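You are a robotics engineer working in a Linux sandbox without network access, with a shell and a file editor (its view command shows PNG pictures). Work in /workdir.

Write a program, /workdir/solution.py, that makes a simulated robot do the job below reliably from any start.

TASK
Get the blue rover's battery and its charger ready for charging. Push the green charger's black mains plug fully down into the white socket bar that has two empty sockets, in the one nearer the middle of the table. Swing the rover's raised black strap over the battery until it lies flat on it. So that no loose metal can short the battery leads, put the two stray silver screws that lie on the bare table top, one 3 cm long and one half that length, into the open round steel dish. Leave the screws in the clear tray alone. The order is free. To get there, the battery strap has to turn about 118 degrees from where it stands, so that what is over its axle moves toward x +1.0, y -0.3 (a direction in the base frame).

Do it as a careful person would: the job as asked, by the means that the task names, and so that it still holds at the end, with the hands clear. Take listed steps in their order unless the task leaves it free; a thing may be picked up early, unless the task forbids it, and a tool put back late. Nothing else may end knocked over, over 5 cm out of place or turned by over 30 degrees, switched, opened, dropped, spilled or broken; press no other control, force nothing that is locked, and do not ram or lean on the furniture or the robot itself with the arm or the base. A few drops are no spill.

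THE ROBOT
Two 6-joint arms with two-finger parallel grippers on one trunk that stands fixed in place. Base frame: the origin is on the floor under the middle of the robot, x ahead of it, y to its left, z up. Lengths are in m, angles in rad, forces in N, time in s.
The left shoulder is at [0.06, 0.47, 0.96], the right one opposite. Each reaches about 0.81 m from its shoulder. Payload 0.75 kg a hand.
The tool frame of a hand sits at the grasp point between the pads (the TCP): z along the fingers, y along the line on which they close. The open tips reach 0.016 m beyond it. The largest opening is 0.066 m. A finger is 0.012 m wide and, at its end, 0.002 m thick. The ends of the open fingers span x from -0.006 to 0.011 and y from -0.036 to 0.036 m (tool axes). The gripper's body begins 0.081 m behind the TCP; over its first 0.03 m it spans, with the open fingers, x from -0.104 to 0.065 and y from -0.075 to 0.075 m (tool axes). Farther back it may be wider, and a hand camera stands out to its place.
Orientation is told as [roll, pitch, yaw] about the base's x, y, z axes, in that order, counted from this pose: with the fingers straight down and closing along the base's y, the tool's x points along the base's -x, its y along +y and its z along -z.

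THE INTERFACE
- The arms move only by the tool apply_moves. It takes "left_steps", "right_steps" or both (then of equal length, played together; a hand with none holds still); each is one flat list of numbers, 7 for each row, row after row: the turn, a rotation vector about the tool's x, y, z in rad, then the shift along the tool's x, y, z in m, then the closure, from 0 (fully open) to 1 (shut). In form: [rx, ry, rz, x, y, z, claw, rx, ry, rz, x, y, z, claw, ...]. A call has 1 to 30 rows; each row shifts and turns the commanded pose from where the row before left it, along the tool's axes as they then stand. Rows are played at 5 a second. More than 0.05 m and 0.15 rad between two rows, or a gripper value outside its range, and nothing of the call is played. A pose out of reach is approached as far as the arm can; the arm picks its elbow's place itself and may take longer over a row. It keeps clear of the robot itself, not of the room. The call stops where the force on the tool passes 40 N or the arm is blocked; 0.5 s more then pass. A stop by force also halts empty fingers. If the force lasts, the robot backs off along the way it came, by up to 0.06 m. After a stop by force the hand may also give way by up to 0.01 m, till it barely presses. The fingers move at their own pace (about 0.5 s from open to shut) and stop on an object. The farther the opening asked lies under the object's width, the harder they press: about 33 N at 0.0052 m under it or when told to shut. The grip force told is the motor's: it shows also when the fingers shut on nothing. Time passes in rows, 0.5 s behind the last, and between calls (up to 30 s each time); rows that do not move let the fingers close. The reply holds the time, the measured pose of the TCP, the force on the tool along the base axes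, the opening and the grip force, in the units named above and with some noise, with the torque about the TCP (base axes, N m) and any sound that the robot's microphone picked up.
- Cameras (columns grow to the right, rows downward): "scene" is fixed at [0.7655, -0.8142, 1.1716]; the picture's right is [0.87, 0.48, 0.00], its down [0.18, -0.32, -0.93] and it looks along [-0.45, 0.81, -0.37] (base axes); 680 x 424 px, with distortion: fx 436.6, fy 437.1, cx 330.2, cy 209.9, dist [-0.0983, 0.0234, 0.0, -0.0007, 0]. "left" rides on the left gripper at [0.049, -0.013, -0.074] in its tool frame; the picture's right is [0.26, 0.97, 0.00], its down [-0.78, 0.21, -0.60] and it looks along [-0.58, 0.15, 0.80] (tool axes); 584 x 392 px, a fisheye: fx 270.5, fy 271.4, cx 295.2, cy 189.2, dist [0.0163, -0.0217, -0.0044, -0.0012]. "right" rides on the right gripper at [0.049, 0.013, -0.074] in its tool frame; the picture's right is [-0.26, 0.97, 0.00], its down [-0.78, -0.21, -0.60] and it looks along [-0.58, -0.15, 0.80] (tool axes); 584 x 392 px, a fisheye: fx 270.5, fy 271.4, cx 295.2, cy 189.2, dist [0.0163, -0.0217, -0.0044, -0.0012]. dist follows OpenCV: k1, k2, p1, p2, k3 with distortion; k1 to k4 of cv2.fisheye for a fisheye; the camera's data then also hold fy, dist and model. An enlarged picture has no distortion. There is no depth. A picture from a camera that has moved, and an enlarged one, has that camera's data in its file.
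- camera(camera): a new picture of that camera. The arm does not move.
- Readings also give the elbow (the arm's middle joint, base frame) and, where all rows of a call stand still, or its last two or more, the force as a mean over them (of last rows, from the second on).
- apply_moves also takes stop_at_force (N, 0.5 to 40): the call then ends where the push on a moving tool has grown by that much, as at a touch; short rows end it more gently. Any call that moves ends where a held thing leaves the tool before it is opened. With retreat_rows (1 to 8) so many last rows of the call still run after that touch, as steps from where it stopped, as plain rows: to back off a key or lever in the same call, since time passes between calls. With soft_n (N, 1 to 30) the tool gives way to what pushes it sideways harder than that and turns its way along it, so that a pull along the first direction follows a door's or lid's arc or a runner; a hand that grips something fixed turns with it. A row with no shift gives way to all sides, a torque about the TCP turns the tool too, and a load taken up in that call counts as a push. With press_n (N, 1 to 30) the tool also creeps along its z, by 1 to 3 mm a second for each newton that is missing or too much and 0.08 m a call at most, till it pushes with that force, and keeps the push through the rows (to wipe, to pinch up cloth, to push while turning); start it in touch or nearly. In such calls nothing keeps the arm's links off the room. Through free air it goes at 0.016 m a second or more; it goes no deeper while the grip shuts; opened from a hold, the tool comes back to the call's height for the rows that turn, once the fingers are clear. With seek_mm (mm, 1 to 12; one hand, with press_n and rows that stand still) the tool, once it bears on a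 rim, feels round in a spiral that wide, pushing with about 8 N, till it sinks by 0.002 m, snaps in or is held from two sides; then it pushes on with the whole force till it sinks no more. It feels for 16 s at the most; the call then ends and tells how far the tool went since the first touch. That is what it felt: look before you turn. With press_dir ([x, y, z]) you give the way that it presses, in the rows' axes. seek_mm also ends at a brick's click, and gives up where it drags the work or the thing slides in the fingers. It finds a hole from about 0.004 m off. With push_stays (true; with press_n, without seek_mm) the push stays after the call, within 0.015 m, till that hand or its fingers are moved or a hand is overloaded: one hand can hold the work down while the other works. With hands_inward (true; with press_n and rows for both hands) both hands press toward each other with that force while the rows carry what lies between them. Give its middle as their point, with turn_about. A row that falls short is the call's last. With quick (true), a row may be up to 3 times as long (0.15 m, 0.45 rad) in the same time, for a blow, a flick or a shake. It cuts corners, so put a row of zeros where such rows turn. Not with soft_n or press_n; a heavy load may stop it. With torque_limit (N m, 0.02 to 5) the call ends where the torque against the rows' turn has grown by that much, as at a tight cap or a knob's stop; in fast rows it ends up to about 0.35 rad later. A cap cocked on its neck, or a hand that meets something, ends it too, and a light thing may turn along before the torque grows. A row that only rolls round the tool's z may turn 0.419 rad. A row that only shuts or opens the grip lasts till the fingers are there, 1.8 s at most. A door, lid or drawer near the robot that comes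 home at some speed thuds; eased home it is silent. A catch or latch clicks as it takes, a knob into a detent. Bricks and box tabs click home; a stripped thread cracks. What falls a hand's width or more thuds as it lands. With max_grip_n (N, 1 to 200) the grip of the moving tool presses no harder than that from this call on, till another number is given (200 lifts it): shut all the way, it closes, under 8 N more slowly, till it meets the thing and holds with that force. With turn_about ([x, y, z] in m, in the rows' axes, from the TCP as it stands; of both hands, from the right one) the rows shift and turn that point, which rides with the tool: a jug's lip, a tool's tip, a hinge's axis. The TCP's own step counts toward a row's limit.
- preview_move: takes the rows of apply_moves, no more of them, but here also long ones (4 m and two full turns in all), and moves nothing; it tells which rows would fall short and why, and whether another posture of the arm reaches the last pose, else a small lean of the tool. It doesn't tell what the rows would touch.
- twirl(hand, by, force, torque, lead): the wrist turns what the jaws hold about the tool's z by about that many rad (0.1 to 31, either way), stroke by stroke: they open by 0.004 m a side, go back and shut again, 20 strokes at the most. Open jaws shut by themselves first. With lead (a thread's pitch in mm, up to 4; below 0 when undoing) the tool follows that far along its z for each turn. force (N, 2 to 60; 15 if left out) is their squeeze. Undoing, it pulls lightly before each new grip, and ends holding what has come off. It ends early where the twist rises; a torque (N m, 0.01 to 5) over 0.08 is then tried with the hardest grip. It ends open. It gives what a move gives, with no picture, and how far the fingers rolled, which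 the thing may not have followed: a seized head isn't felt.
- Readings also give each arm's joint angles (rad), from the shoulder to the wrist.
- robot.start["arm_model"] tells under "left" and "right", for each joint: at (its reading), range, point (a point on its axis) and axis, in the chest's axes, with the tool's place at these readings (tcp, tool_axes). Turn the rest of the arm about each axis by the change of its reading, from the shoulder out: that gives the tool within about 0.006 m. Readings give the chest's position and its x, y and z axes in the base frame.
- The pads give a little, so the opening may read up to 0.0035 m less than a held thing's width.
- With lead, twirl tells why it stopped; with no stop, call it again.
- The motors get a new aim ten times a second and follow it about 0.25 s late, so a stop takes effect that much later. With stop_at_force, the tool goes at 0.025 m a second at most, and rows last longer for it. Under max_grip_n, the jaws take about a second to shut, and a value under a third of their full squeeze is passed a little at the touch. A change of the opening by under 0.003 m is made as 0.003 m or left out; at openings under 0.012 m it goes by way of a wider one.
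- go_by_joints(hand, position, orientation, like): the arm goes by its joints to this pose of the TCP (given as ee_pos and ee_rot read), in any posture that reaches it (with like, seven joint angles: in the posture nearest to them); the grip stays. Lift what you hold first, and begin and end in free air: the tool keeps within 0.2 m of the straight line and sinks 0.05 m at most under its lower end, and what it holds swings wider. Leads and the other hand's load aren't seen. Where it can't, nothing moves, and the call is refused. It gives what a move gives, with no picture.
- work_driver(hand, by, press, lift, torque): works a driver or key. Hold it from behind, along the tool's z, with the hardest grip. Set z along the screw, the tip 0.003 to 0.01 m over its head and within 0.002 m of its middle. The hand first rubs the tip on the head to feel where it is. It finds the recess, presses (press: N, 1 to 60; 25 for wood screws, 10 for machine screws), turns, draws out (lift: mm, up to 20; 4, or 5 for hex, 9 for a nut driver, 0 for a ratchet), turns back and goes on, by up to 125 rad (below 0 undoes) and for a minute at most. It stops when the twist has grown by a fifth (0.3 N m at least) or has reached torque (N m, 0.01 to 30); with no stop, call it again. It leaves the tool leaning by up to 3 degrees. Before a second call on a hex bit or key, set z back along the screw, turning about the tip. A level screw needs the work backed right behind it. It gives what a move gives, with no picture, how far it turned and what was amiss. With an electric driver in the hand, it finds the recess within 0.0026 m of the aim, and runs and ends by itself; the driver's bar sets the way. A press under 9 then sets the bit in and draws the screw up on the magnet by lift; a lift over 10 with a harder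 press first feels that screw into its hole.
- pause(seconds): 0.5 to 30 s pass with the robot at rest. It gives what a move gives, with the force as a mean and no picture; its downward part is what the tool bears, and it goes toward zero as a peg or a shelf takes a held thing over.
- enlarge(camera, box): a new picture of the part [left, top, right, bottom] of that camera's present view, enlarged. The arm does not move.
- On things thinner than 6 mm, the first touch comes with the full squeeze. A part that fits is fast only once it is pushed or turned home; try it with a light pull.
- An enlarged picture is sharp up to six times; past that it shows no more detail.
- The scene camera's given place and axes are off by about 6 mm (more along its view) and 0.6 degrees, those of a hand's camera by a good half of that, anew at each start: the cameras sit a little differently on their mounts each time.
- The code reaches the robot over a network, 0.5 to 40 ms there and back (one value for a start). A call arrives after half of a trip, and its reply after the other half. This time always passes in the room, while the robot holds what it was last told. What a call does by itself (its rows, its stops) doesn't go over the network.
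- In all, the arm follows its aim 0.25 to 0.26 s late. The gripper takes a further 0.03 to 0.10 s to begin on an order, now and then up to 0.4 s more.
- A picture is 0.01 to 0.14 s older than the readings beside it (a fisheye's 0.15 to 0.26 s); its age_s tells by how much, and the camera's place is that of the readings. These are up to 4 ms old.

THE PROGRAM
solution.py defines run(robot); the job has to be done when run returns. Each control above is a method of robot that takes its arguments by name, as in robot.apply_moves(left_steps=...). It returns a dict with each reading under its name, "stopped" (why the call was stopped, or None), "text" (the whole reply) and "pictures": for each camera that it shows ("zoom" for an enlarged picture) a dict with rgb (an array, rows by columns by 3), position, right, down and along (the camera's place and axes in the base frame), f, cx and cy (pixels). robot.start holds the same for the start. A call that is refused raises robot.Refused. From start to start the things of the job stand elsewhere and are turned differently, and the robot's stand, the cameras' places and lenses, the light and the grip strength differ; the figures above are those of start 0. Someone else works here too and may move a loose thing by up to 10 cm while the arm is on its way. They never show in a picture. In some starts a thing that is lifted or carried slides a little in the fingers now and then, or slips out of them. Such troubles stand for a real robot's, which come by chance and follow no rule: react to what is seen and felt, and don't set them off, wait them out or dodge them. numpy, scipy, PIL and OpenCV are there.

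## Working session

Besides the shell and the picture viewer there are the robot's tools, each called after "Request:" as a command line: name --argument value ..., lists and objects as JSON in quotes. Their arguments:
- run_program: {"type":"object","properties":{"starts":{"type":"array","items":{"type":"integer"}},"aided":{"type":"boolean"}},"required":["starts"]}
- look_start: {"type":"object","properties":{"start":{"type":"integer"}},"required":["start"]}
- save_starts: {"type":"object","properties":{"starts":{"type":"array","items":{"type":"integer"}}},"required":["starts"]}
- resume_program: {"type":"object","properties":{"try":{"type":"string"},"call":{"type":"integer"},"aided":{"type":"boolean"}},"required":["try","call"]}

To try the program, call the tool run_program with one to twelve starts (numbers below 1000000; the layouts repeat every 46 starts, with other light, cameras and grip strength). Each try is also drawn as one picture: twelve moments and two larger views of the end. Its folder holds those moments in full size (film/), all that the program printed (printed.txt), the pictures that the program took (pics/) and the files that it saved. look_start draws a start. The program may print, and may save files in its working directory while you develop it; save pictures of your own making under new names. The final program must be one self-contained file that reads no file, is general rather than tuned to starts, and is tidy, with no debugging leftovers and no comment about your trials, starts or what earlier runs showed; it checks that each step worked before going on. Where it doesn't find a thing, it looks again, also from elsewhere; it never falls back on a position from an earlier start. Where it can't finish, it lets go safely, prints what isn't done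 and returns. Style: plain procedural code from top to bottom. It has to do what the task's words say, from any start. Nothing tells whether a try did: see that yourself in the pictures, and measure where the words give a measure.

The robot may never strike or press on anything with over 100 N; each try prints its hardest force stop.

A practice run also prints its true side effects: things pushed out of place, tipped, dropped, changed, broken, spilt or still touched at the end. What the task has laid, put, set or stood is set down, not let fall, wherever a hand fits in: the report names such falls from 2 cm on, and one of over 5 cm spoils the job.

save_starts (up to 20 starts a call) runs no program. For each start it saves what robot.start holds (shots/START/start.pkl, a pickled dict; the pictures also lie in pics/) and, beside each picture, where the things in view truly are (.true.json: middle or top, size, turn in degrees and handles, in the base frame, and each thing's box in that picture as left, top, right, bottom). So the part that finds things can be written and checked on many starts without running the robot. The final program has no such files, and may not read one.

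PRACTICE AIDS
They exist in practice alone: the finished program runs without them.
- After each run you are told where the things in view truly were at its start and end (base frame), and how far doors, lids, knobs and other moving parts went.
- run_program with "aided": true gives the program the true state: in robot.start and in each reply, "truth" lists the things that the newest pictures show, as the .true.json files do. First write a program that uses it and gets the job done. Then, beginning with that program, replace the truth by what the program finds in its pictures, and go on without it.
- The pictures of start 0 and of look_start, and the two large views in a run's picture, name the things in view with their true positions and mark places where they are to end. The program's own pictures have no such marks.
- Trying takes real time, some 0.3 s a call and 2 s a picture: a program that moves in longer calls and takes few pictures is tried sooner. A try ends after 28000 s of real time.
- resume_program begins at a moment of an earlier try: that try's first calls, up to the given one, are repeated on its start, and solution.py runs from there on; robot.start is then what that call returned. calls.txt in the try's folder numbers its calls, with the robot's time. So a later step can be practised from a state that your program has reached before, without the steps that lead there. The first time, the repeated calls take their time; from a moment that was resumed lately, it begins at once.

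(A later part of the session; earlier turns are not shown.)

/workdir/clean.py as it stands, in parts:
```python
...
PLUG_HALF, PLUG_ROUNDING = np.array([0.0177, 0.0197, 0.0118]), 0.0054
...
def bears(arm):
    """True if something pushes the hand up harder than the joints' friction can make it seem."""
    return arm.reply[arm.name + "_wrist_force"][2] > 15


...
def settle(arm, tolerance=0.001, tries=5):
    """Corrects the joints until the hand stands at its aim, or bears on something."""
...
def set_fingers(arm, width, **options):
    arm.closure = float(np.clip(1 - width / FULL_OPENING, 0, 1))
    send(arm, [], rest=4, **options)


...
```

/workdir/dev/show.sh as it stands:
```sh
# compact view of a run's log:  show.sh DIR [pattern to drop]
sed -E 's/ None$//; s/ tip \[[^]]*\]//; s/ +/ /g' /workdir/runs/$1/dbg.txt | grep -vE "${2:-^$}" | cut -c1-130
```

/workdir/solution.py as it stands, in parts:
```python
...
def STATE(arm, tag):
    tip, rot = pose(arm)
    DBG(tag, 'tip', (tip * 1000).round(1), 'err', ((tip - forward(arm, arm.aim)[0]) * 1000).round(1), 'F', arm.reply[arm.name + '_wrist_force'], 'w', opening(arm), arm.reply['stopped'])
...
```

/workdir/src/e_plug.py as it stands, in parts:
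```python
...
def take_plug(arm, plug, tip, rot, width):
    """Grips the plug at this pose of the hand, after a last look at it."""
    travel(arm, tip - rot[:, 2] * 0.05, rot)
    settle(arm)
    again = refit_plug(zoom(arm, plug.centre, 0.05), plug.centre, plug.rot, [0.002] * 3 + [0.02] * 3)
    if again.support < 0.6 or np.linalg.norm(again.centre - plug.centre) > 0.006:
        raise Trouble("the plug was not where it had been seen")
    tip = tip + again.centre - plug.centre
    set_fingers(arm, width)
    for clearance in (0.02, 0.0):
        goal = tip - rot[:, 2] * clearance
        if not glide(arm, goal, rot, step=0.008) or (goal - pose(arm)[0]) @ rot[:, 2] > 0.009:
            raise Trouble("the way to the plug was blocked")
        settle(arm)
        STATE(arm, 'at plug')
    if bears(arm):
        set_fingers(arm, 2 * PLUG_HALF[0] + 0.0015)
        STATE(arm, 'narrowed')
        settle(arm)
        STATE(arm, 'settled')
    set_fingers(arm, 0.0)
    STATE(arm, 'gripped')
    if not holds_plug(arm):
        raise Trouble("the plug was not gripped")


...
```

Request:
run_program --starts '[43,89]' --aided true

```text
start 43: the program ran to its end; ended at 174 s after 112 calls; force stops 1, the hardest at 44 N; side effects: none; picture: runs/041_start43/film.png
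truly, at the start (base frame, m): battery charger plug middle [0.422, -0.369, 0.761], turned -168.0 degrees; socket middle [0.352, -0.31, 0.768], turned 90.0 degrees; battery strap middle [0.472, 0.259, 0.88], turned to 120.0 degrees (shut -3.0, open 170.0); long screw middle [0.602, -0.097, 0.742], turned -6.0 degrees; steel parts dish middle [0.559, -0.211, 0.752], turned -18.0 degrees; short screw middle [0.626, -0.319, 0.742], turned -5.0 degrees; balance wire middle [0.45, 0.121, 0.798]; balance wire middle [0.453, 0.119, 0.799]; balance wire middle [0.456, 0.118, 0.798]; balance wire middle [0.458, 0.118, 0.798]; battery power lead middle [0.484, 0.092, 0.799]; start button middle [0.407, -0.038, 0.788], slid to -0.0 (shut 0.0, open 0.002); battery return lead middle [0.495, 0.09, 0.796]; balance board middle [0.34, 0.055, 0.744], turned 90.0 degrees; balance board lead middle [0.344, 0.011, 0.746]; charger mode switch middle [0.407, -0.08, 0.789], slid to 0.0 (shut 0.0, open 0.01)
truly, at the end (base frame, m): battery charger plug middle [0.352, -0.31, 0.781], turned 90.0 degrees; socket middle [0.352, -0.31, 0.768], turned 90.0 degrees; battery strap middle [0.472, 0.259, 0.88], turned to 120.0 degrees (shut -3.0, open 170.0); long screw middle [0.602, -0.097, 0.742], turned -6.0 degrees; steel parts dish middle [0.559, -0.211, 0.752], turned -18.0 degrees; short screw middle [0.626, -0.319, 0.742], turned -5.0 degrees; slotted wall panel middle [0.407, 0.333, 0.849], turned 75.0 degrees; rover battery middle [0.516, 0.267, 0.839], turned 75.0 degrees; drive wheel middle [0.393, 0.258, 0.778], turned to 0.0 degrees (shut 0.0, open 360.0); rover chassis middle [0.559, 0.397, 0.805], turned 75.0 degrees; organiser lid middle [0.525, 0.623, 0.818], turned to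 91.0 degrees (shut 0.0, open 92.0); controller module middle [0.594, 0.338, 0.849], turned 75.0 degrees; battery charger cord middle [0.418, -0.255, 0.759]; timber stand middle [0.523, 0.282, 0.776], turned 75.0 degrees; kitchen scale middle [0.57, -0.455, 0.749], turned 90.0 degrees; terminal block middle [0.452, 0.652, 0.75], turned 33.0 degrees
truly, parts that move: battery strap turns from -3 (shut) to 170 (open) degrees: 120 at the start, 120 to 120 on the way, 120 at the end; start button slides from 0 (shut) to 2 (open) mm: -0 at the start, -0 to -0 on the way, -0 at the end; charger mode switch slides from 0 (shut) to 10 (open) mm: 0 at the start, 0 to 0 on the way, 0 at the end; charge current dial turns from 0 (shut) to 180 (open) degrees: 0 at the start, 0 to 0 on the way, 0 at the end; drive wheel turns from 0 (shut) to 360 (open) degrees: 0 at the start, 0 to 0 on the way, 0 at the end; organiser lid turns from 0 (shut) to 92 (open) degrees: 91 at the start, 91 to 91 on the way, 91 at the end; main switch slides from 0 (shut) to 10 (open) mm: 0 at the start, 0 to 0 on the way, 0 at the end; kitchen scale tare button slides from 0 (shut) to 2 (open) mm: -0 at the start, -0 to -0 on the way, -0 at the end

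start 89: the program ran to its end; ended at 168 s after 108 calls; force stops 0; side effects: none; picture: runs/041_start89/film.png
truly, at the start (base frame, m): battery charger plug middle [0.422, -0.369, 0.761], turned -168.0 degrees; socket middle [0.352, -0.31, 0.768], turned 90.0 degrees; battery strap middle [0.472, 0.259, 0.88], turned to 120.0 degrees (shut -3.0, open 170.0); steel parts dish middle [0.559, -0.211, 0.752], turned -18.0 degrees; balance wire middle [0.45, 0.121, 0.798]; balance wire middle [0.453, 0.119, 0.799]; balance wire middle [0.456, 0.118, 0.798]; balance wire middle [0.458, 0.118, 0.798]; start button middle [0.407, -0.038, 0.788], slid to -0.0 (shut 0.0, open 0.002); battery power lead middle [0.484, 0.092, 0.799]; battery return lead middle [0.495, 0.09, 0.796]; balance board middle [0.34, 0.055, 0.744], turned 90.0 degrees; charger mode switch middle [0.407, -0.08, 0.789], slid to 0.0 (shut 0.0, open 0.01); balance board lead middle [0.344, 0.011, 0.746]; charge current dial middle [0.408, -0.121, 0.793], turned to 0.0 degrees (shut 0.0, open 180.0); battery charger middle [0.385, -0.085, 0.762], turned 90.0 degrees
truly, at the end (base frame, m): battery charger plug middle [0.352, -0.31, 0.781], turned 90.0 degrees; socket middle [0.352, -0.31, 0.768], turned 90.0 degrees; battery strap middle [0.472, 0.259, 0.88], turned to 120.0 degrees (shut -3.0, open 170.0); steel parts dish middle [0.559, -0.211, 0.752], turned -18.0 degrees; slotted wall panel middle [0.407, 0.333, 0.849], turned 75.0 degrees; rover battery middle [0.516, 0.267, 0.839], turned 75.0 degrees; rover chassis middle [0.559, 0.397, 0.805], turned 75.0 degrees; organiser lid middle [0.525, 0.623, 0.818], turned to 91.0 degrees (shut 0.0, open 92.0);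 controller module middle [0.594, 0.338, 0.849], turned 75.0 degrees; battery charger cord middle [0.418, -0.256, 0.759]; timber stand middle [0.523, 0.282, 0.776], turned 75.0 degrees; kitchen scale middle [0.57, -0.455, 0.749], turned 90.0 degrees; terminal block middle [0.452, 0.652, 0.75], turned 33.0 degrees; terminal block middle [0.442, 0.684, 0.75], turned 45.0 degrees; terminal block middle [0.464, 0.673, 0.75], turned 10.0 degrees; parts organiser middle [0.51, 0.67, 0.753], turned 18.0 degrees
truly, parts that move: battery strap turns from -3 (shut) to 170 (open) degrees: 120 at the start, 120 to 120 on the way, 120 at the end; start button slides from 0 (shut) to 2 (open) mm: -0 at the start, -0 to -0 on the way, -0 at the end; charger mode switch slides from 0 (shut) to 10 (open) mm: 0 at the start, 0 to 0 on the way, 0 at the end; charge current dial turns from 0 (shut) to 180 (open) degrees: 0 at the start, 0 to 0 on the way, 0 at the end; organiser lid turns from 0 (shut) to 92 (open) degrees: 91 at the start, 91 to 91 on the way, 91 at the end; main switch slides from 0 (shut) to 10 (open) mm: 0 at the start, 0 to 0 on the way, 0 at the end; kitchen scale tare button slides from 0 (shut) to 2 (open) mm: -0 at the start, -0 to -0 on the way, -0 at the end; drive wheel turns from 0 (shut) to 360 (open) degrees: 0 at the start, 0 to 0 on the way, 0 at the end
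```

```bash
cd /workdir; sh dev/show.sh 041_start43 'touch|over screw' | tail -n +4; echo ------; sh dev/show.sh 041_start89 'touch|over screw' | tail -n +4
```

```text
55 plug [ 0.4174 -0.3516 0.7708] [-165.6 0.5 -1.3] 0.95
55 grip 0.042 [ 0.0025 0. -0.001 ] [-0.0235 0.1508 -0.9883] aside 0.0002 0
55 plug grasp [ 0.31 0.5 1.85 0.04 0.94 -1.54] [0.55 0.28 2.15 0. 0.71 0.51]
60 refit [ 0.6 -0.7 0.3] [ 0. -0.2 -0.2] 0.95
62 at plug err [0.2 0.7 0.3] F [3.0, 0.7, 4.1] w 0.0419
63 at plug err [1.2 0.5 5.7] F [6.1, 0.2, 21.5] w 0.0429
64 narrowed err [-0.4 -0. 5.7] F [4.7, 0.6, 22.5] w 0.0383
64 settled err [-0.4 -0. 5.7] F [4.7, 0.6, 22.5] w 0.0383
65 gripped err [0.2 0.1 5.5] F [-2.3, -1.5, 18.3] w 0.036
71 refit [-0.3 0.5 -4.4] [-0.4 0.2 0.1] 0.75
77 above err [0.9 0.7 0.2] F [13.1, 8.8, -5.1] w 0.036
78 in 15.7 err [6.4 1.4 6.7] F [4.5, 2.5, 14.3] w 0.0353
81 refit [-0. 0.5 -0.2] [7.6 0. 0.2] 0.75
87 above err [-0.8 0.7 0.2] F [12.4, 10.3, -5.5] w 0.0353
88 in 12.5 err [1. 0.8 3.5] F [2.0, 2.7, 13.1] w 0.0353
89 push 6.5 err [2.4 1.2 8.5] F [-4.0, 1.7, 25.4] w 0.0353
90 push 6.1 err [2.9 1.4 9.6] F [-4.3, 0.0, 27.7] w 0.0353
100 push 6.6 err [1.1 1.4 8.6] F [-1.2, -1.9, 25.5] w 0.0129
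101 push 5.6 err [1.5 1.7 9.1] F [-1.8, -0.6, 28.9] w 0.0129
102 push 5.4 err [ 1.9 1.9 10.4] F [-2.4, -0.8, 30.0] w 0.0129
103 push 1.1 snap err [1.7 1.6 7.6] F [0.6, -0.2, 24.5] w 0.0125
104 push 1.0 snap err [2.1 1.8 9. ] F [-0.4, -0.7, 30.4] w 0.0125
105 push 0.9 snap err [ 2.5 2.1 10.4] F [-1.7, -0.6, 32.5] w 0.0125
106 stop stopped in row 1 (right hand): the force on the tool passed its limit at 44 N (the readings are from after the
106 push 1.2 snap err [0. 0. 0.] F [3.1, 1.6, 6.3] w 0.0125 stopped in row 1 (right hand): the force on the tool passed its limit 
------
55 plug [ 0.4163 -0.352 0.7708] [-165.2 5.5 0.8] 0.9833
55 grip 0.042 [ 0.0025 0. -0.001 ] [ 0.0147 0.1433 -0.9896] aside 0.0002 0
55 plug grasp [ 0.33 0.49 1.86 -0.01 0.93 -1.49] [0.55 0.28 2.15 0. 0.71 0.51]
60 refit [ 0.7 -1. 0.1] [-0.1 -0.9 0.1] 0.95
64 at plug err [-0.2 -0. 0.2] F [-0.5, 0.3, -7.6] w 0.042
65 at plug err [1.8 0.6 6.3] F [7.8, 2.7, 18.9] w 0.0427
66 narrowed err [-0. -0.2 6.4] F [0.6, 1.6, 21.4] w 0.0381
66 settled err [-0. -0.2 6.4] F [0.6, 1.6, 21.4] w 0.0381
67 gripped err [-0. -0.1 6.2] F [-8.6, -3.0, 18.2] w 0.036
73 refit [-0.4 -2.6 -4.5] [-0.8 0.1 0.2] 0.6
74 above err [-0.3 0.3 0.2] F [2.4, 1.6, 5.8] w 0.0357
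75 in 13.5 err [5.4 1.1 4.5] F [5.6, 2.1, 11.2] w 0.0353
76 push 9.3 err [ 6.2 1.4 11.3] F [-0.4, -1.6, 24.9] w 0.0353
77 push 8.6 err [ 6.8 1.5 12.1] F [0.0, -1.2, 27.7] w 0.0353
78 push 8.2 err [ 7.1 1.7 13.2] F [-0.7, -0.8, 31.7] w 0.0353
88 push 5.3 err [1. 0.2 7.3] F [-2.8, -0.3, 24.5] w 0.0123
89 push 5.3 err [1.5 0.4 8.8] F [-3.8, -0.1, 27.0] w 0.0126
90 push 4.8 err [2. 0.6 9.8] F [-4.9, -1.7, 31.0] w 0.0126
91 push 4.3 err [ 2.2 0.8 10.8] F [-5.7, -3.1, 35.1] w 0.0126
97 push 4.0 err [0. 0.2 6. ] F [-2.1, -0.5, 20.8] w 0.0123
98 push 2.3 err [0.2 0.6 5.8] F [0.2, 1.2, 20.4] w 0.0123
99 push 0.6 snap err [0.7 0.8 5.6] F [0.7, 0.5, 21.6] w 0.0123
100 push 0.4 snap err [0.9 1.2 6.9] F [-1.6, -0.1, 25.3] w 0.0123
101 push 0.3 snap err [1.4 1.4 8.3] F [3.0, 1.3, 29.6] w 0.0123
102 push 0.2 snap err [1.9 1.6 9.7] F [1.4, -0.6, 36.6] w 0.0123
103 push 0.1 snap err [ 2.3 1.8 11.1] F [-0.3, 1.2, 38.6] w 0.0123
```

```bash
cd /workdir; python3 - <<'E'
p='src/e_plug.py';s=open(p).read()
s=s.replace('''    if bears(arm):
        set_fingers(arm, 2 * PLUG_HALF[0] + 0.0015)
        STATE(arm, 'narrowed')
        settle(arm)
        STATE(arm, 'settled')
''','')
open(p,'w').write(s)
E
python3 dev/strip.py && cp clean.py solution.py && cp clean.py dev/clean_v3.py && cp -r src src_v3 && md5sum solution.py; diff dev/clean_v2.py dev/clean_v3.py | grep -c '^[<>]'
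```

```text
unused: set() lines 1481 longest 119
467a239c53313bb4c63c5452288ead0b  solution.py
129
```

Request:
run_program --starts '[83,85,135,90,75,76]'

```text
start 83: the program ran to its end; ended at 468 s after 300 calls; force stops 0; side effects: none; picture: runs/042_start83/film.png
truly, at the start (base frame, m): battery charger plug middle [0.555, -0.385, 0.761], turned -107.0 degrees; socket middle [0.352, -0.36, 0.768], turned 90.0 degrees; battery strap middle [0.472, 0.209, 0.88], turned to 120.0 degrees (shut -3.0, open 170.0); steel parts dish middle [0.588, -0.284, 0.752], turned 51.0 degrees; short screw middle [0.436, -0.51, 0.742], turned -175.0 degrees; balance wire middle [0.45, 0.071, 0.798]; balance wire middle [0.453, 0.069, 0.799]; balance wire middle [0.456, 0.068, 0.798]; balance wire middle [0.458, 0.068, 0.798]; battery power lead middle [0.484, 0.042, 0.799]; battery return lead middle [0.495, 0.04, 0.796]; start button middle [0.407, -0.088, 0.788], slid to -0.0 (shut 0.0, open 0.002); balance board middle [0.34, 0.005, 0.744], turned 90.0 degrees; balance board lead middle [0.344, -0.039, 0.746]; charger mode switch middle [0.407, -0.13, 0.789], slid to 0.0 (shut 0.0, open 0.01); white balance plug middle [0.456, -0.028, 0.743], turned 40.0 degrees
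truly, at the end (base frame, m): battery charger plug middle [0.352, -0.36, 0.782], turned 90.0 degrees; socket middle [0.352, -0.36, 0.768], turned 90.0 degrees; battery strap middle [0.519, 0.196, 0.852], turned to -0.4 degrees (shut -3.0, open 170.0); long screw middle [0.578, -0.28, 0.749], turned -161.0 degrees; steel parts dish middle [0.588, -0.284, 0.752], turned 51.0 degrees; short screw middle [0.587, -0.294, 0.749], turned -167.0 degrees; slotted wall panel middle [0.408, 0.281, 0.849], turned 76.0 degrees; organiser lid middle [0.525, 0.573, 0.818], turned to 91.0 degrees (shut 0.0, open 92.0); battery charger cord middle [0.419, -0.306, 0.759]; motor nut middle [0.427, 0.212, 0.827], turned 76.0 degrees; motor nut middle [0.419, 0.184, 0.827], turned 76.0 degrees; rover battery middle [0.518, 0.216, 0.839], turned 76.0 degrees; rover chassis middle [0.56, 0.346, 0.805], turned 76.0 degrees; controller module middle [0.595, 0.288, 0.849], turned 76.0 degrees; motor nut middle [0.443, 0.176, 0.827], turned 76.0 degrees; terminal block middle [0.442, 0.634, 0.75], turned 45.0 degrees
truly, parts that move: battery strap turns from -3 (shut) to 170 (open) degrees: 120 at the start, -0.4 to 120 on the way, -0.4 at the end; start button slides from 0 (shut) to 2 (open) mm: -0 at the start, -0 to -0 on the way, -0 at the end; charger mode switch slides from 0 (shut) to 10 (open) mm: 0 at the start, 0 to 0 on the way, 0 at the end; drive wheel turns from 0 (shut) to 360 (open) degrees: 0 at the start, 0 to 0 on the way, 0 at the end; reverse switch slides from 0 (shut) to 3 (open) mm: 0 at the start, 0 to 0 on the way, 0 at the end; organiser lid turns from 0 (shut) to 92 (open) degrees: 91 at the start, 91 to 91 on the way, 91 at the end; drive wheel turns from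 0 (shut) to 360 (open) degrees: 0 at the start, 0 to 0 on the way, 0 at the end; drive wheel turns from 0 (shut) to 360 (open) degrees: 0 at the start, 0 to 0 on the way, 0 at the end

start 85: the program ran to its end; ended at 482 s after 327 calls; force stops 0; side effects: none; picture: runs/042_start85/film.png
truly, at the start (base frame, m): battery charger plug middle [0.505, -0.269, 0.761], turned -68.0 degrees; socket middle [0.352, -0.31, 0.768], turned 90.0 degrees; battery strap middle [0.472, 0.259, 0.88], turned to 120.0 degrees (shut -3.0, open 170.0); long screw middle [0.574, -0.111, 0.742], turned -131.0 degrees; steel parts dish middle [0.59, -0.25, 0.752], turned 90.0 degrees; motor nut middle [0.417, 0.236, 0.827], turned 75.0 degrees; balance wire middle [0.45, 0.121, 0.798]; balance wire middle [0.453, 0.119, 0.799]; charge current dial middle [0.408, -0.121, 0.793], turned to 0.0 degrees (shut 0.0, open 180.0); balance wire middle [0.456, 0.118, 0.798]; balance wire middle [0.458, 0.118, 0.798]; balance board middle [0.34, 0.055, 0.744], turned 90.0 degrees; charger mode switch middle [0.407, -0.08, 0.789], slid to 0.0 (shut 0.0, open 0.01); start button middle [0.407, -0.038, 0.788], slid to -0.0 (shut 0.0, open 0.002); balance board lead middle [0.344, 0.011, 0.746]; battery power lead middle [0.484, 0.092, 0.799]
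truly, at the end (base frame, m): battery charger plug middle [0.352, -0.31, 0.782], turned -90.0 degrees; socket middle [0.352, -0.31, 0.768], turned 90.0 degrees; battery strap middle [0.519, 0.246, 0.852], turned to -0.4 degrees (shut -3.0, open 170.0); long screw middle [0.548, -0.217, 0.749], turned -152.0 degrees; steel parts dish middle [0.552, -0.206, 0.752], turned 91.0 degrees; short screw middle [0.55, -0.197, 0.749], turned 30.0 degrees; slotted wall panel middle [0.408, 0.331, 0.849], turned 76.0 degrees; motor nut middle [0.427, 0.263, 0.827], turned 76.0 degrees; motor nut middle [0.418, 0.234, 0.827], turned 76.0 degrees; motor nut middle [0.443, 0.226, 0.827], turned 76.0 degrees; battery charger cord middle [0.325, -0.24, 0.782]; rover battery middle [0.518, 0.266, 0.839], turned 76.0 degrees; rover chassis middle [0.56, 0.397, 0.805], turned 76.0 degrees; organiser lid middle [0.525, 0.623, 0.818], turned to 91.0 degrees (shut 0.0, open 92.0); controller module middle [0.594, 0.338, 0.849], turned 76.0 degrees; timber stand middle [0.524, 0.281, 0.776], turned 76.0 degrees
truly, parts that move: battery strap turns from -3 (shut) to 170 (open) degrees: 120 at the start, -0.4 to 120 on the way, -0.4 at the end; charge current dial turns from 0 (shut) to 180 (open) degrees: 0 at the start, 0 to 0 on the way, 0 at the end; charger mode switch slides from 0 (shut) to 10 (open) mm: 0 at the start, 0 to 0 on the way, 0 at the end; start button slides from 0 (shut) to 2 (open) mm: -0 at the start, -0 to -0 on the way, -0 at the end; drive wheel turns from 0 (shut) to 360 (open) degrees: 0 at the start, 0 to 0 on the way, 0 at the end; organiser lid turns from 0 (shut) to 92 (open) degrees: 91 at the start, 91 to 91 on the way, 91 at the end; main switch slides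 from 0 (shut) to 10 (open) mm: 0 at the start, 0 to 0 on the way, 0 at the end; kitchen scale tare button slides from 0 (shut) to 2 (open) mm: -0 at the start, -0 to -0 on the way, -0 at the end

start 135: the program ran to its end; ended at 462 s after 306 calls; force stops 1, the hardest at 48 N; side effects: none; picture: runs/042_start135/film.png
truly, at the start (base frame, m): battery charger plug middle [0.422, -0.369, 0.761], turned -168.0 degrees; socket middle [0.352, -0.31, 0.768], turned 90.0 degrees; battery strap middle [0.472, 0.259, 0.88], turned to 120.0 degrees (shut -3.0, open 170.0); long screw middle [0.602, -0.097, 0.742], turned -6.0 degrees; steel parts dish middle [0.559, -0.211, 0.752], turned -18.0 degrees; short screw middle [0.626, -0.319, 0.742], turned -5.0 degrees; balance wire middle [0.45, 0.121, 0.798]; balance wire middle [0.453, 0.119, 0.799]; balance wire middle [0.456, 0.118, 0.798]; balance wire middle [0.458, 0.118, 0.798]; motor nut middle [0.416, 0.236, 0.827], turned 75.0 degrees; battery power lead middle [0.484, 0.092, 0.799]; start button middle [0.407, -0.038, 0.788], slid to -0.0 (shut 0.0, open 0.002); battery return lead middle [0.495, 0.09, 0.796]; balance board middle [0.34, 0.055, 0.744], turned 90.0 degrees; balance board lead middle [0.344, 0.011, 0.746]
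truly, at the end (base frame, m): battery charger plug middle [0.352, -0.31, 0.782], turned 90.0 degrees; socket middle [0.352, -0.31, 0.768], turned 90.0 degrees; battery strap middle [0.519, 0.246, 0.852], turned to -0.4 degrees (shut -3.0, open 170.0); long screw middle [0.562, -0.22, 0.749], turned 28.0 degrees; steel parts dish middle [0.559, -0.211, 0.752], turned -18.0 degrees; short screw middle [0.548, -0.199, 0.749], turned 1.0 degrees; slotted wall panel middle [0.408, 0.331, 0.849], turned 76.0 degrees; motor nut middle [0.418, 0.234, 0.827], turned 76.0 degrees; rover battery middle [0.518, 0.267, 0.839], turned 76.0 degrees; drive wheel middle [0.394, 0.256, 0.778], turned to 0.0 degrees (shut 0.0, open 360.0); rover chassis middle [0.559, 0.397, 0.805], turned 76.0 degrees; organiser lid middle [0.525, 0.623, 0.818], turned to 91.0 degrees (shut 0.0, open 92.0); controller module middle [0.594, 0.338, 0.849], turned 76.0 degrees; battery charger cord middle [0.418, -0.255, 0.759]; kitchen scale middle [0.57, -0.455, 0.749], turned 90.0 degrees; timber stand middle [0.524, 0.281, 0.776], turned 76.0 degrees
truly, parts that move: battery strap turns from -3 (shut) to 170 (open) degrees: 120 at the start, -0.4 to 120 on the way, -0.4 at the end; start button slides from 0 (shut) to 2 (open) mm: -0 at the start, -0 to -0 on the way, -0 at the end; drive wheel turns from 0 (shut) to 360 (open) degrees: 0 at the start, 0 to 0 on the way, 0 at the end; organiser lid turns from 0 (shut) to 92 (open) degrees: 91 at the start, 91 to 91 on the way, 91 at the end; drive wheel turns from 0 (shut) to 360 (open) degrees: 0 at the start, 0 to 0 on the way, 0 at the end; drive wheel turns from 0 (shut) to 360 (open) degrees: 0 at the start, 0 to 0 on the way, 0 at the end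; drive wheel turns from 0 (shut) to 360 (open) degrees: 0 at the start, 0 to 0 on the way, 0 at the end; drive wheel turns from 0 (shut) to 360 (open) degrees: 0 at the start, 0 to 0 on the way, 0 at the end

start 90: the program ran to its end; ended at 426 s after 284 calls; force stops 0; side effects: none; picture: runs/042_start90/film.png
truly, at the start (base frame, m): battery charger plug middle [0.549, -0.304, 0.761], turned -173.0 degrees; socket middle [0.402, -0.31, 0.768], turned 90.0 degrees; battery strap middle [0.522, 0.259, 0.88], turned to 120.0 degrees (shut -3.0, open 170.0); long screw middle [0.594, -0.123, 0.742], turned 31.0 degrees; steel parts dish middle [0.633, -0.209, 0.752], turned 179.0 degrees; short screw middle [0.498, -0.33, 0.742], turned -18.0 degrees; balance wire middle [0.5, 0.121, 0.798]; balance wire middle [0.503, 0.119, 0.799]; balance wire middle [0.506, 0.118, 0.798]; start button middle [0.457, -0.038, 0.788], slid to -0.0 (shut 0.0, open 0.002); balance board middle [0.39, 0.055, 0.744], turned 90.0 degrees; balance wire middle [0.508, 0.118, 0.798]; balance board lead middle [0.394, 0.011, 0.746]; motor nut middle [0.467, 0.236, 0.827], turned 75.0 degrees; battery power lead middle [0.534, 0.092, 0.799]; motor nut middle [0.491, 0.228, 0.827], turned 75.0 degrees
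truly, at the end (base frame, m): battery charger plug middle [0.402, -0.31, 0.782], turned 90.0 degrees; socket middle [0.402, -0.31, 0.768], turned 90.0 degrees; battery strap middle [0.569, 0.246, 0.852], turned to -0.4 degrees (shut -3.0, open 170.0); long screw middle [0.637, -0.217, 0.749], turned 24.0 degrees; steel parts dish middle [0.633, -0.209, 0.752], turned 180.0 degrees; short screw middle [0.631, -0.201, 0.749], turned 23.0 degrees; slotted wall panel middle [0.458, 0.331, 0.849], turned 76.0 degrees; rover battery middle [0.568, 0.266, 0.839], turned 76.0 degrees; battery charger cord middle [0.464, -0.258, 0.76]; rover chassis middle [0.61, 0.397, 0.805], turned 76.0 degrees; organiser lid middle [0.575, 0.623, 0.818], turned to 91.0 degrees (shut 0.0, open 92.0); controller module middle [0.645, 0.338, 0.849], turned 76.0 degrees; timber stand middle [0.574, 0.281, 0.776], turned 76.0 degrees; terminal block middle [0.502, 0.652, 0.75], turned 33.0 degrees; kitchen scale middle [0.62, -0.455, 0.749], turned 90.0 degrees; terminal block middle [0.492, 0.684, 0.75], turned 45.0 degrees
truly, parts that move: battery strap turns from -3 (shut) to 170 (open) degrees: 120 at the start, -0.4 to 120 on the way, -0.4 at the end; start button slides from 0 (shut) to 2 (open) mm: -0 at the start, -0 to -0 on the way, -0 at the end; drive wheel turns from 0 (shut) to 360 (open) degrees: 0 at the start, 0 to 0 on the way, 0 at the end; drive wheel turns from 0 (shut) to 360 (open) degrees: 0 at the start, 0 to 0 on the way, 0 at the end; drive wheel turns from 0 (shut) to 360 (open) degrees: 0 at the start, 0 to 0 on the way, 0 at the end; organiser lid turns from 0 (shut) to 92 (open) degrees: 91 at the start, 91 to 91 on the way, 91 at the end; drive wheel turns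 from 0 (shut) to 360 (open) degrees: 0 at the start, 0 to 0 on the way, 0 at the end; drive wheel turns from 0 (shut) to 360 (open) degrees: 0 at the start, 0 to 0 on the way, 0 at the end

start 75: the program ran to its end; ended at 467 s after 303 calls; force stops 0; side effects: none; picture: runs/042_start75/film.png
truly, at the start (base frame, m): battery charger plug middle [0.477, -0.159, 0.761], turned -75.0 degrees; socket middle [0.352, -0.26, 0.768], turned 90.0 degrees; battery strap middle [0.472, 0.309, 0.88], turned to 120.0 degrees (shut -3.0, open 170.0); long screw middle [0.541, -0.094, 0.742], turned -33.0 degrees; steel parts dish middle [0.572, -0.224, 0.752], turned -74.0 degrees; short screw middle [0.466, -0.275, 0.742], turned -129.0 degrees; charge current dial middle [0.408, -0.071, 0.793], turned to 0.0 degrees (shut 0.0, open 180.0); balance wire middle [0.45, 0.171, 0.798]; balance wire middle [0.453, 0.169, 0.799]; balance wire middle [0.456, 0.168, 0.798]; balance wire middle [0.458, 0.168, 0.798]; start button middle [0.407, 0.012, 0.788], slid to -0.0 (shut 0.0, open 0.002); battery power lead middle [0.484, 0.142, 0.799]; charger mode switch middle [0.407, -0.03, 0.789], slid to 0.0 (shut 0.0, open 0.01); balance board middle [0.34, 0.105, 0.744], turned 90.0 degrees; battery charger cord middle [0.424, -0.174, 0.764]
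truly, at the end (base frame, m): battery charger plug middle [0.352, -0.26, 0.782], turned 90.0 degrees; socket middle [0.352, -0.26, 0.768], turned 90.0 degrees; battery strap middle [0.519, 0.296, 0.852], turned to -0.4 degrees (shut -3.0, open 170.0); long screw middle [0.571, -0.216, 0.749], turned 26.0 degrees; steel parts dish middle [0.572, -0.224, 0.752], turned -74.0 degrees; short screw middle [0.575, -0.229, 0.749], turned -152.0 degrees; slotted wall panel middle [0.408, 0.381, 0.849], turned 76.0 degrees; motor nut middle [0.427, 0.313, 0.827], turned 76.0 degrees; motor nut middle [0.419, 0.284, 0.827], turned 76.0 degrees; motor nut middle [0.443, 0.276, 0.827], turned 76.0 degrees; drive wheel middle [0.395, 0.306, 0.778], turned to 0.0 degrees (shut 0.0, open 360.0); rover battery middle [0.518, 0.317, 0.839], turned 76.0 degrees; rover chassis middle [0.56, 0.447, 0.805], turned 76.0 degrees; controller module middle [0.595, 0.388, 0.849], turned 76.0 degrees; timber stand middle [0.524, 0.331, 0.776], turned 76.0 degrees; organiser lid middle [0.525, 0.673, 0.818], turned to 91.0 degrees (shut 0.0, open 92.0)
truly, parts that move: battery strap turns from -3 (shut) to 170 (open) degrees: 120 at the start, -0.4 to 120 on the way, -0.4 at the end; charge current dial turns from 0 (shut) to 180 (open) degrees: 0 at the start, 0 to 0 on the way, 0 at the end; start button slides from 0 (shut) to 2 (open) mm: -0 at the start, -0 to -0 on the way, -0 at the end; charger mode switch slides from 0 (shut) to 10 (open) mm: 0 at the start, 0 to 0 on the way, 0 at the end; drive wheel turns from 0 (shut) to 360 (open) degrees: 0 at the start, 0 to 0 on the way, 0 at the end; organiser lid turns from 0 (shut) to 92 (open) degrees: 91 at the start, 91 to 91 on the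 way, 91 at the end; test button slides from 0 (shut) to 1 (open) mm: -0 at the start, -0 to -0 on the way, -0 at the end; main switch slides from 0 (shut) to 10 (open) mm: 0 at the start, 0 to 0 on the way, 0 at the end

start 76: the program ran to its end; ended at 610 s after 406 calls; force stops 0; side effects: none; picture: runs/042_start76/film.png
truly, at the start (base frame, m): battery charger plug middle [0.469, -0.31, 0.761], turned 90.0 degrees; socket middle [0.352, -0.36, 0.768], turned 90.0 degrees; battery strap middle [0.472, 0.209, 0.88], turned to 120.0 degrees (shut -3.0, open 170.0); long screw middle [0.514, -0.149, 0.742], turned -83.0 degrees; steel parts dish middle [0.56, -0.265, 0.752], turned -88.0 degrees; short screw middle [0.511, -0.349, 0.742], turned 165.0 degrees; balance wire middle [0.45, 0.071, 0.798]; balance wire middle [0.453, 0.069, 0.799]; balance wire middle [0.456, 0.068, 0.798]; balance wire middle [0.458, 0.068, 0.798]; battery power lead middle [0.484, 0.042, 0.799]; slotted wall panel middle [0.407, 0.283, 0.849], turned 75.0 degrees; drive wheel middle [0.393, 0.208, 0.778], turned to 0.0 degrees (shut 0.0, open 360.0); battery return lead middle [0.495, 0.04, 0.796]; rover battery middle [0.516, 0.217, 0.839], turned 75.0 degrees; balance board middle [0.34, 0.005, 0.744], turned 90.0 degrees
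truly, at the end (base frame, m): battery charger plug middle [0.352, -0.36, 0.782], turned 90.0 degrees; socket middle [0.352, -0.36, 0.768], turned 90.0 degrees; battery strap middle [0.519, 0.196, 0.852], turned to -0.4 degrees (shut -3.0, open 170.0); long screw middle [0.599, -0.217, 0.749], turned -154.0 degrees; steel parts dish middle [0.604, -0.204, 0.752], turned -89.0 degrees; short screw middle [0.594, -0.2, 0.749], turned -151.0 degrees; slotted wall panel middle [0.408, 0.282, 0.849], turned 76.0 degrees; battery charger cord middle [0.407, -0.307, 0.772]; organiser lid middle [0.525, 0.573, 0.818], turned to 91.0 degrees (shut 0.0, open 92.0); motor nut middle [0.427, 0.213, 0.827], turned 76.0 degrees; motor nut middle [0.451, 0.208, 0.827], turned 76.0 degrees; motor nut middle [0.418, 0.185, 0.827], turned 76.0 degrees; rover battery middle [0.518, 0.217, 0.839], turned 76.0 degrees; rover chassis middle [0.56, 0.347, 0.805], turned 76.0 degrees; terminal block middle [0.442, 0.634, 0.75], turned 45.0 degrees; motor nut middle [0.443, 0.176, 0.827], turned 76.0 degrees
truly, parts that move: battery strap turns from -3 (shut) to 170 (open) degrees: 120 at the start, -0.4 to 120 on the way, -0.4 at the end; drive wheel turns from 0 (shut) to 360 (open) degrees: 0 at the start, 0 to 0 on the way, 0 at the end; organiser lid turns from 0 (shut) to 92 (open) degrees: 91 at the start, 91 to 91 on the way, 91 at the end; charge current dial turns from 0 (shut) to 180 (open) degrees: 0 at the start, 0 to 0 on the way, 0 at the end; drive wheel turns from 0 (shut) to 360 (open) degrees: 0 at the start, 0 to 0 on the way, 0 at the end; drive wheel turns from 0 (shut) to 360 (open) degrees: 0 at the start, 0 to 0 on the way, 0 at the end; charger mode switch slides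 from 0 (shut) to 10 (open) mm: 0 at the start, 0 to 0 on the way, 0 at the end; start button slides from 0 (shut) to 2 (open) mm: -0 at the start, -0 to -0 on the way, -0 at the end
```

View /workdir/runs/042_start76/film.png

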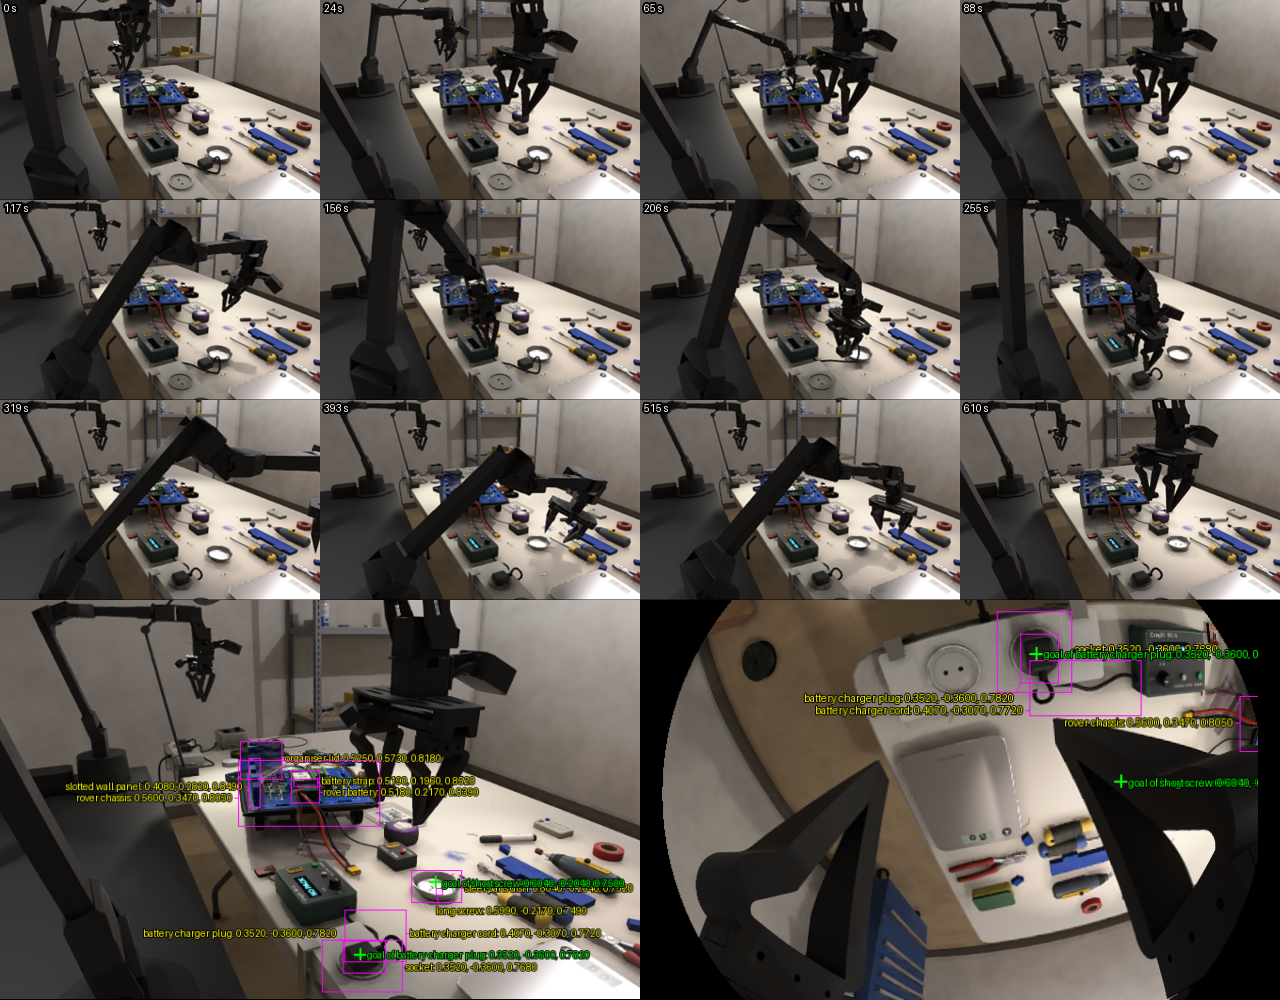

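```bash
cd /workdir; cat runs/042_start*/printed.txt; head -5 runs/042_start76/calls.txt; grep -ci 'stopped' runs/042_start76/calls.txt; ls runs/042_start76/pics | grep png | tr '\n' ' '
```

```text
1 0.8 s go_by_joints
2 1.5 s apply_moves
3 4.1 s apply_moves
4 4.9 s go_by_joints
5 6.8 s apply_moves
0
000_left.png 000_right.png 000_scene.png 008_left.png 012_left.png 016_left.png 019_left.png 023_left.png 027_left.png 030_left.png 034_left.png 037_left.png 057_zoom.png 061_zoom.png 065_zoom.png 071_right.png 075_right.png 079_right.png 082_right.png 086_right.png 089_right.png 093_right.png 096_right.png 100_right.png 103_right.png 107_right.png 111_zoom.png 114_zoom.png 118_zoom.png 121_zoom.png 125_zoom.png 128_zoom.png 132_zoom.png 135_zoom.png 139_zoom.png 148_zoom.png 159_zoom.png 202_zoom.png 205_zoom.png 209_zoom.png 212_zoom.png 215_zoom.png 218_zoom.png 222_zoom.png 225_zoom.png 228_zoom.png 231_zoom.png 235_zoom.png 238_zoom.png 241_zoom.png 244_zoom.png 248_zoom.png 252_zoom.png 255_zoom.png 258_zoom.png 262_zoom.png 282_right.png 290_zoom.png 294_zoom.png 297_right.png 300_right.png 303_right.png 306_zoom.png 309_zoom.png 313_zoom.png 316_zoom.png 319_zoom.png 322_zoom.png 325_zoom.png 329_zoom.png 334_zoom.png 352_right.png 360_zoom.png 363_zoom.png 367_zoom.png 370_zoom.png 373_zoom.png 376_zoom.png 379_zoom.png 382_zoom.png 386_zoom.png 389_zoom.png 392_zoom.png 395_zoom.png 398_zoom.png 401_zoom.png 405_zoom.png 408_zoom.png 411_zoom.png 417_zoom.png 438_right.png 446_zoom.png 450_zoom.png 
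```

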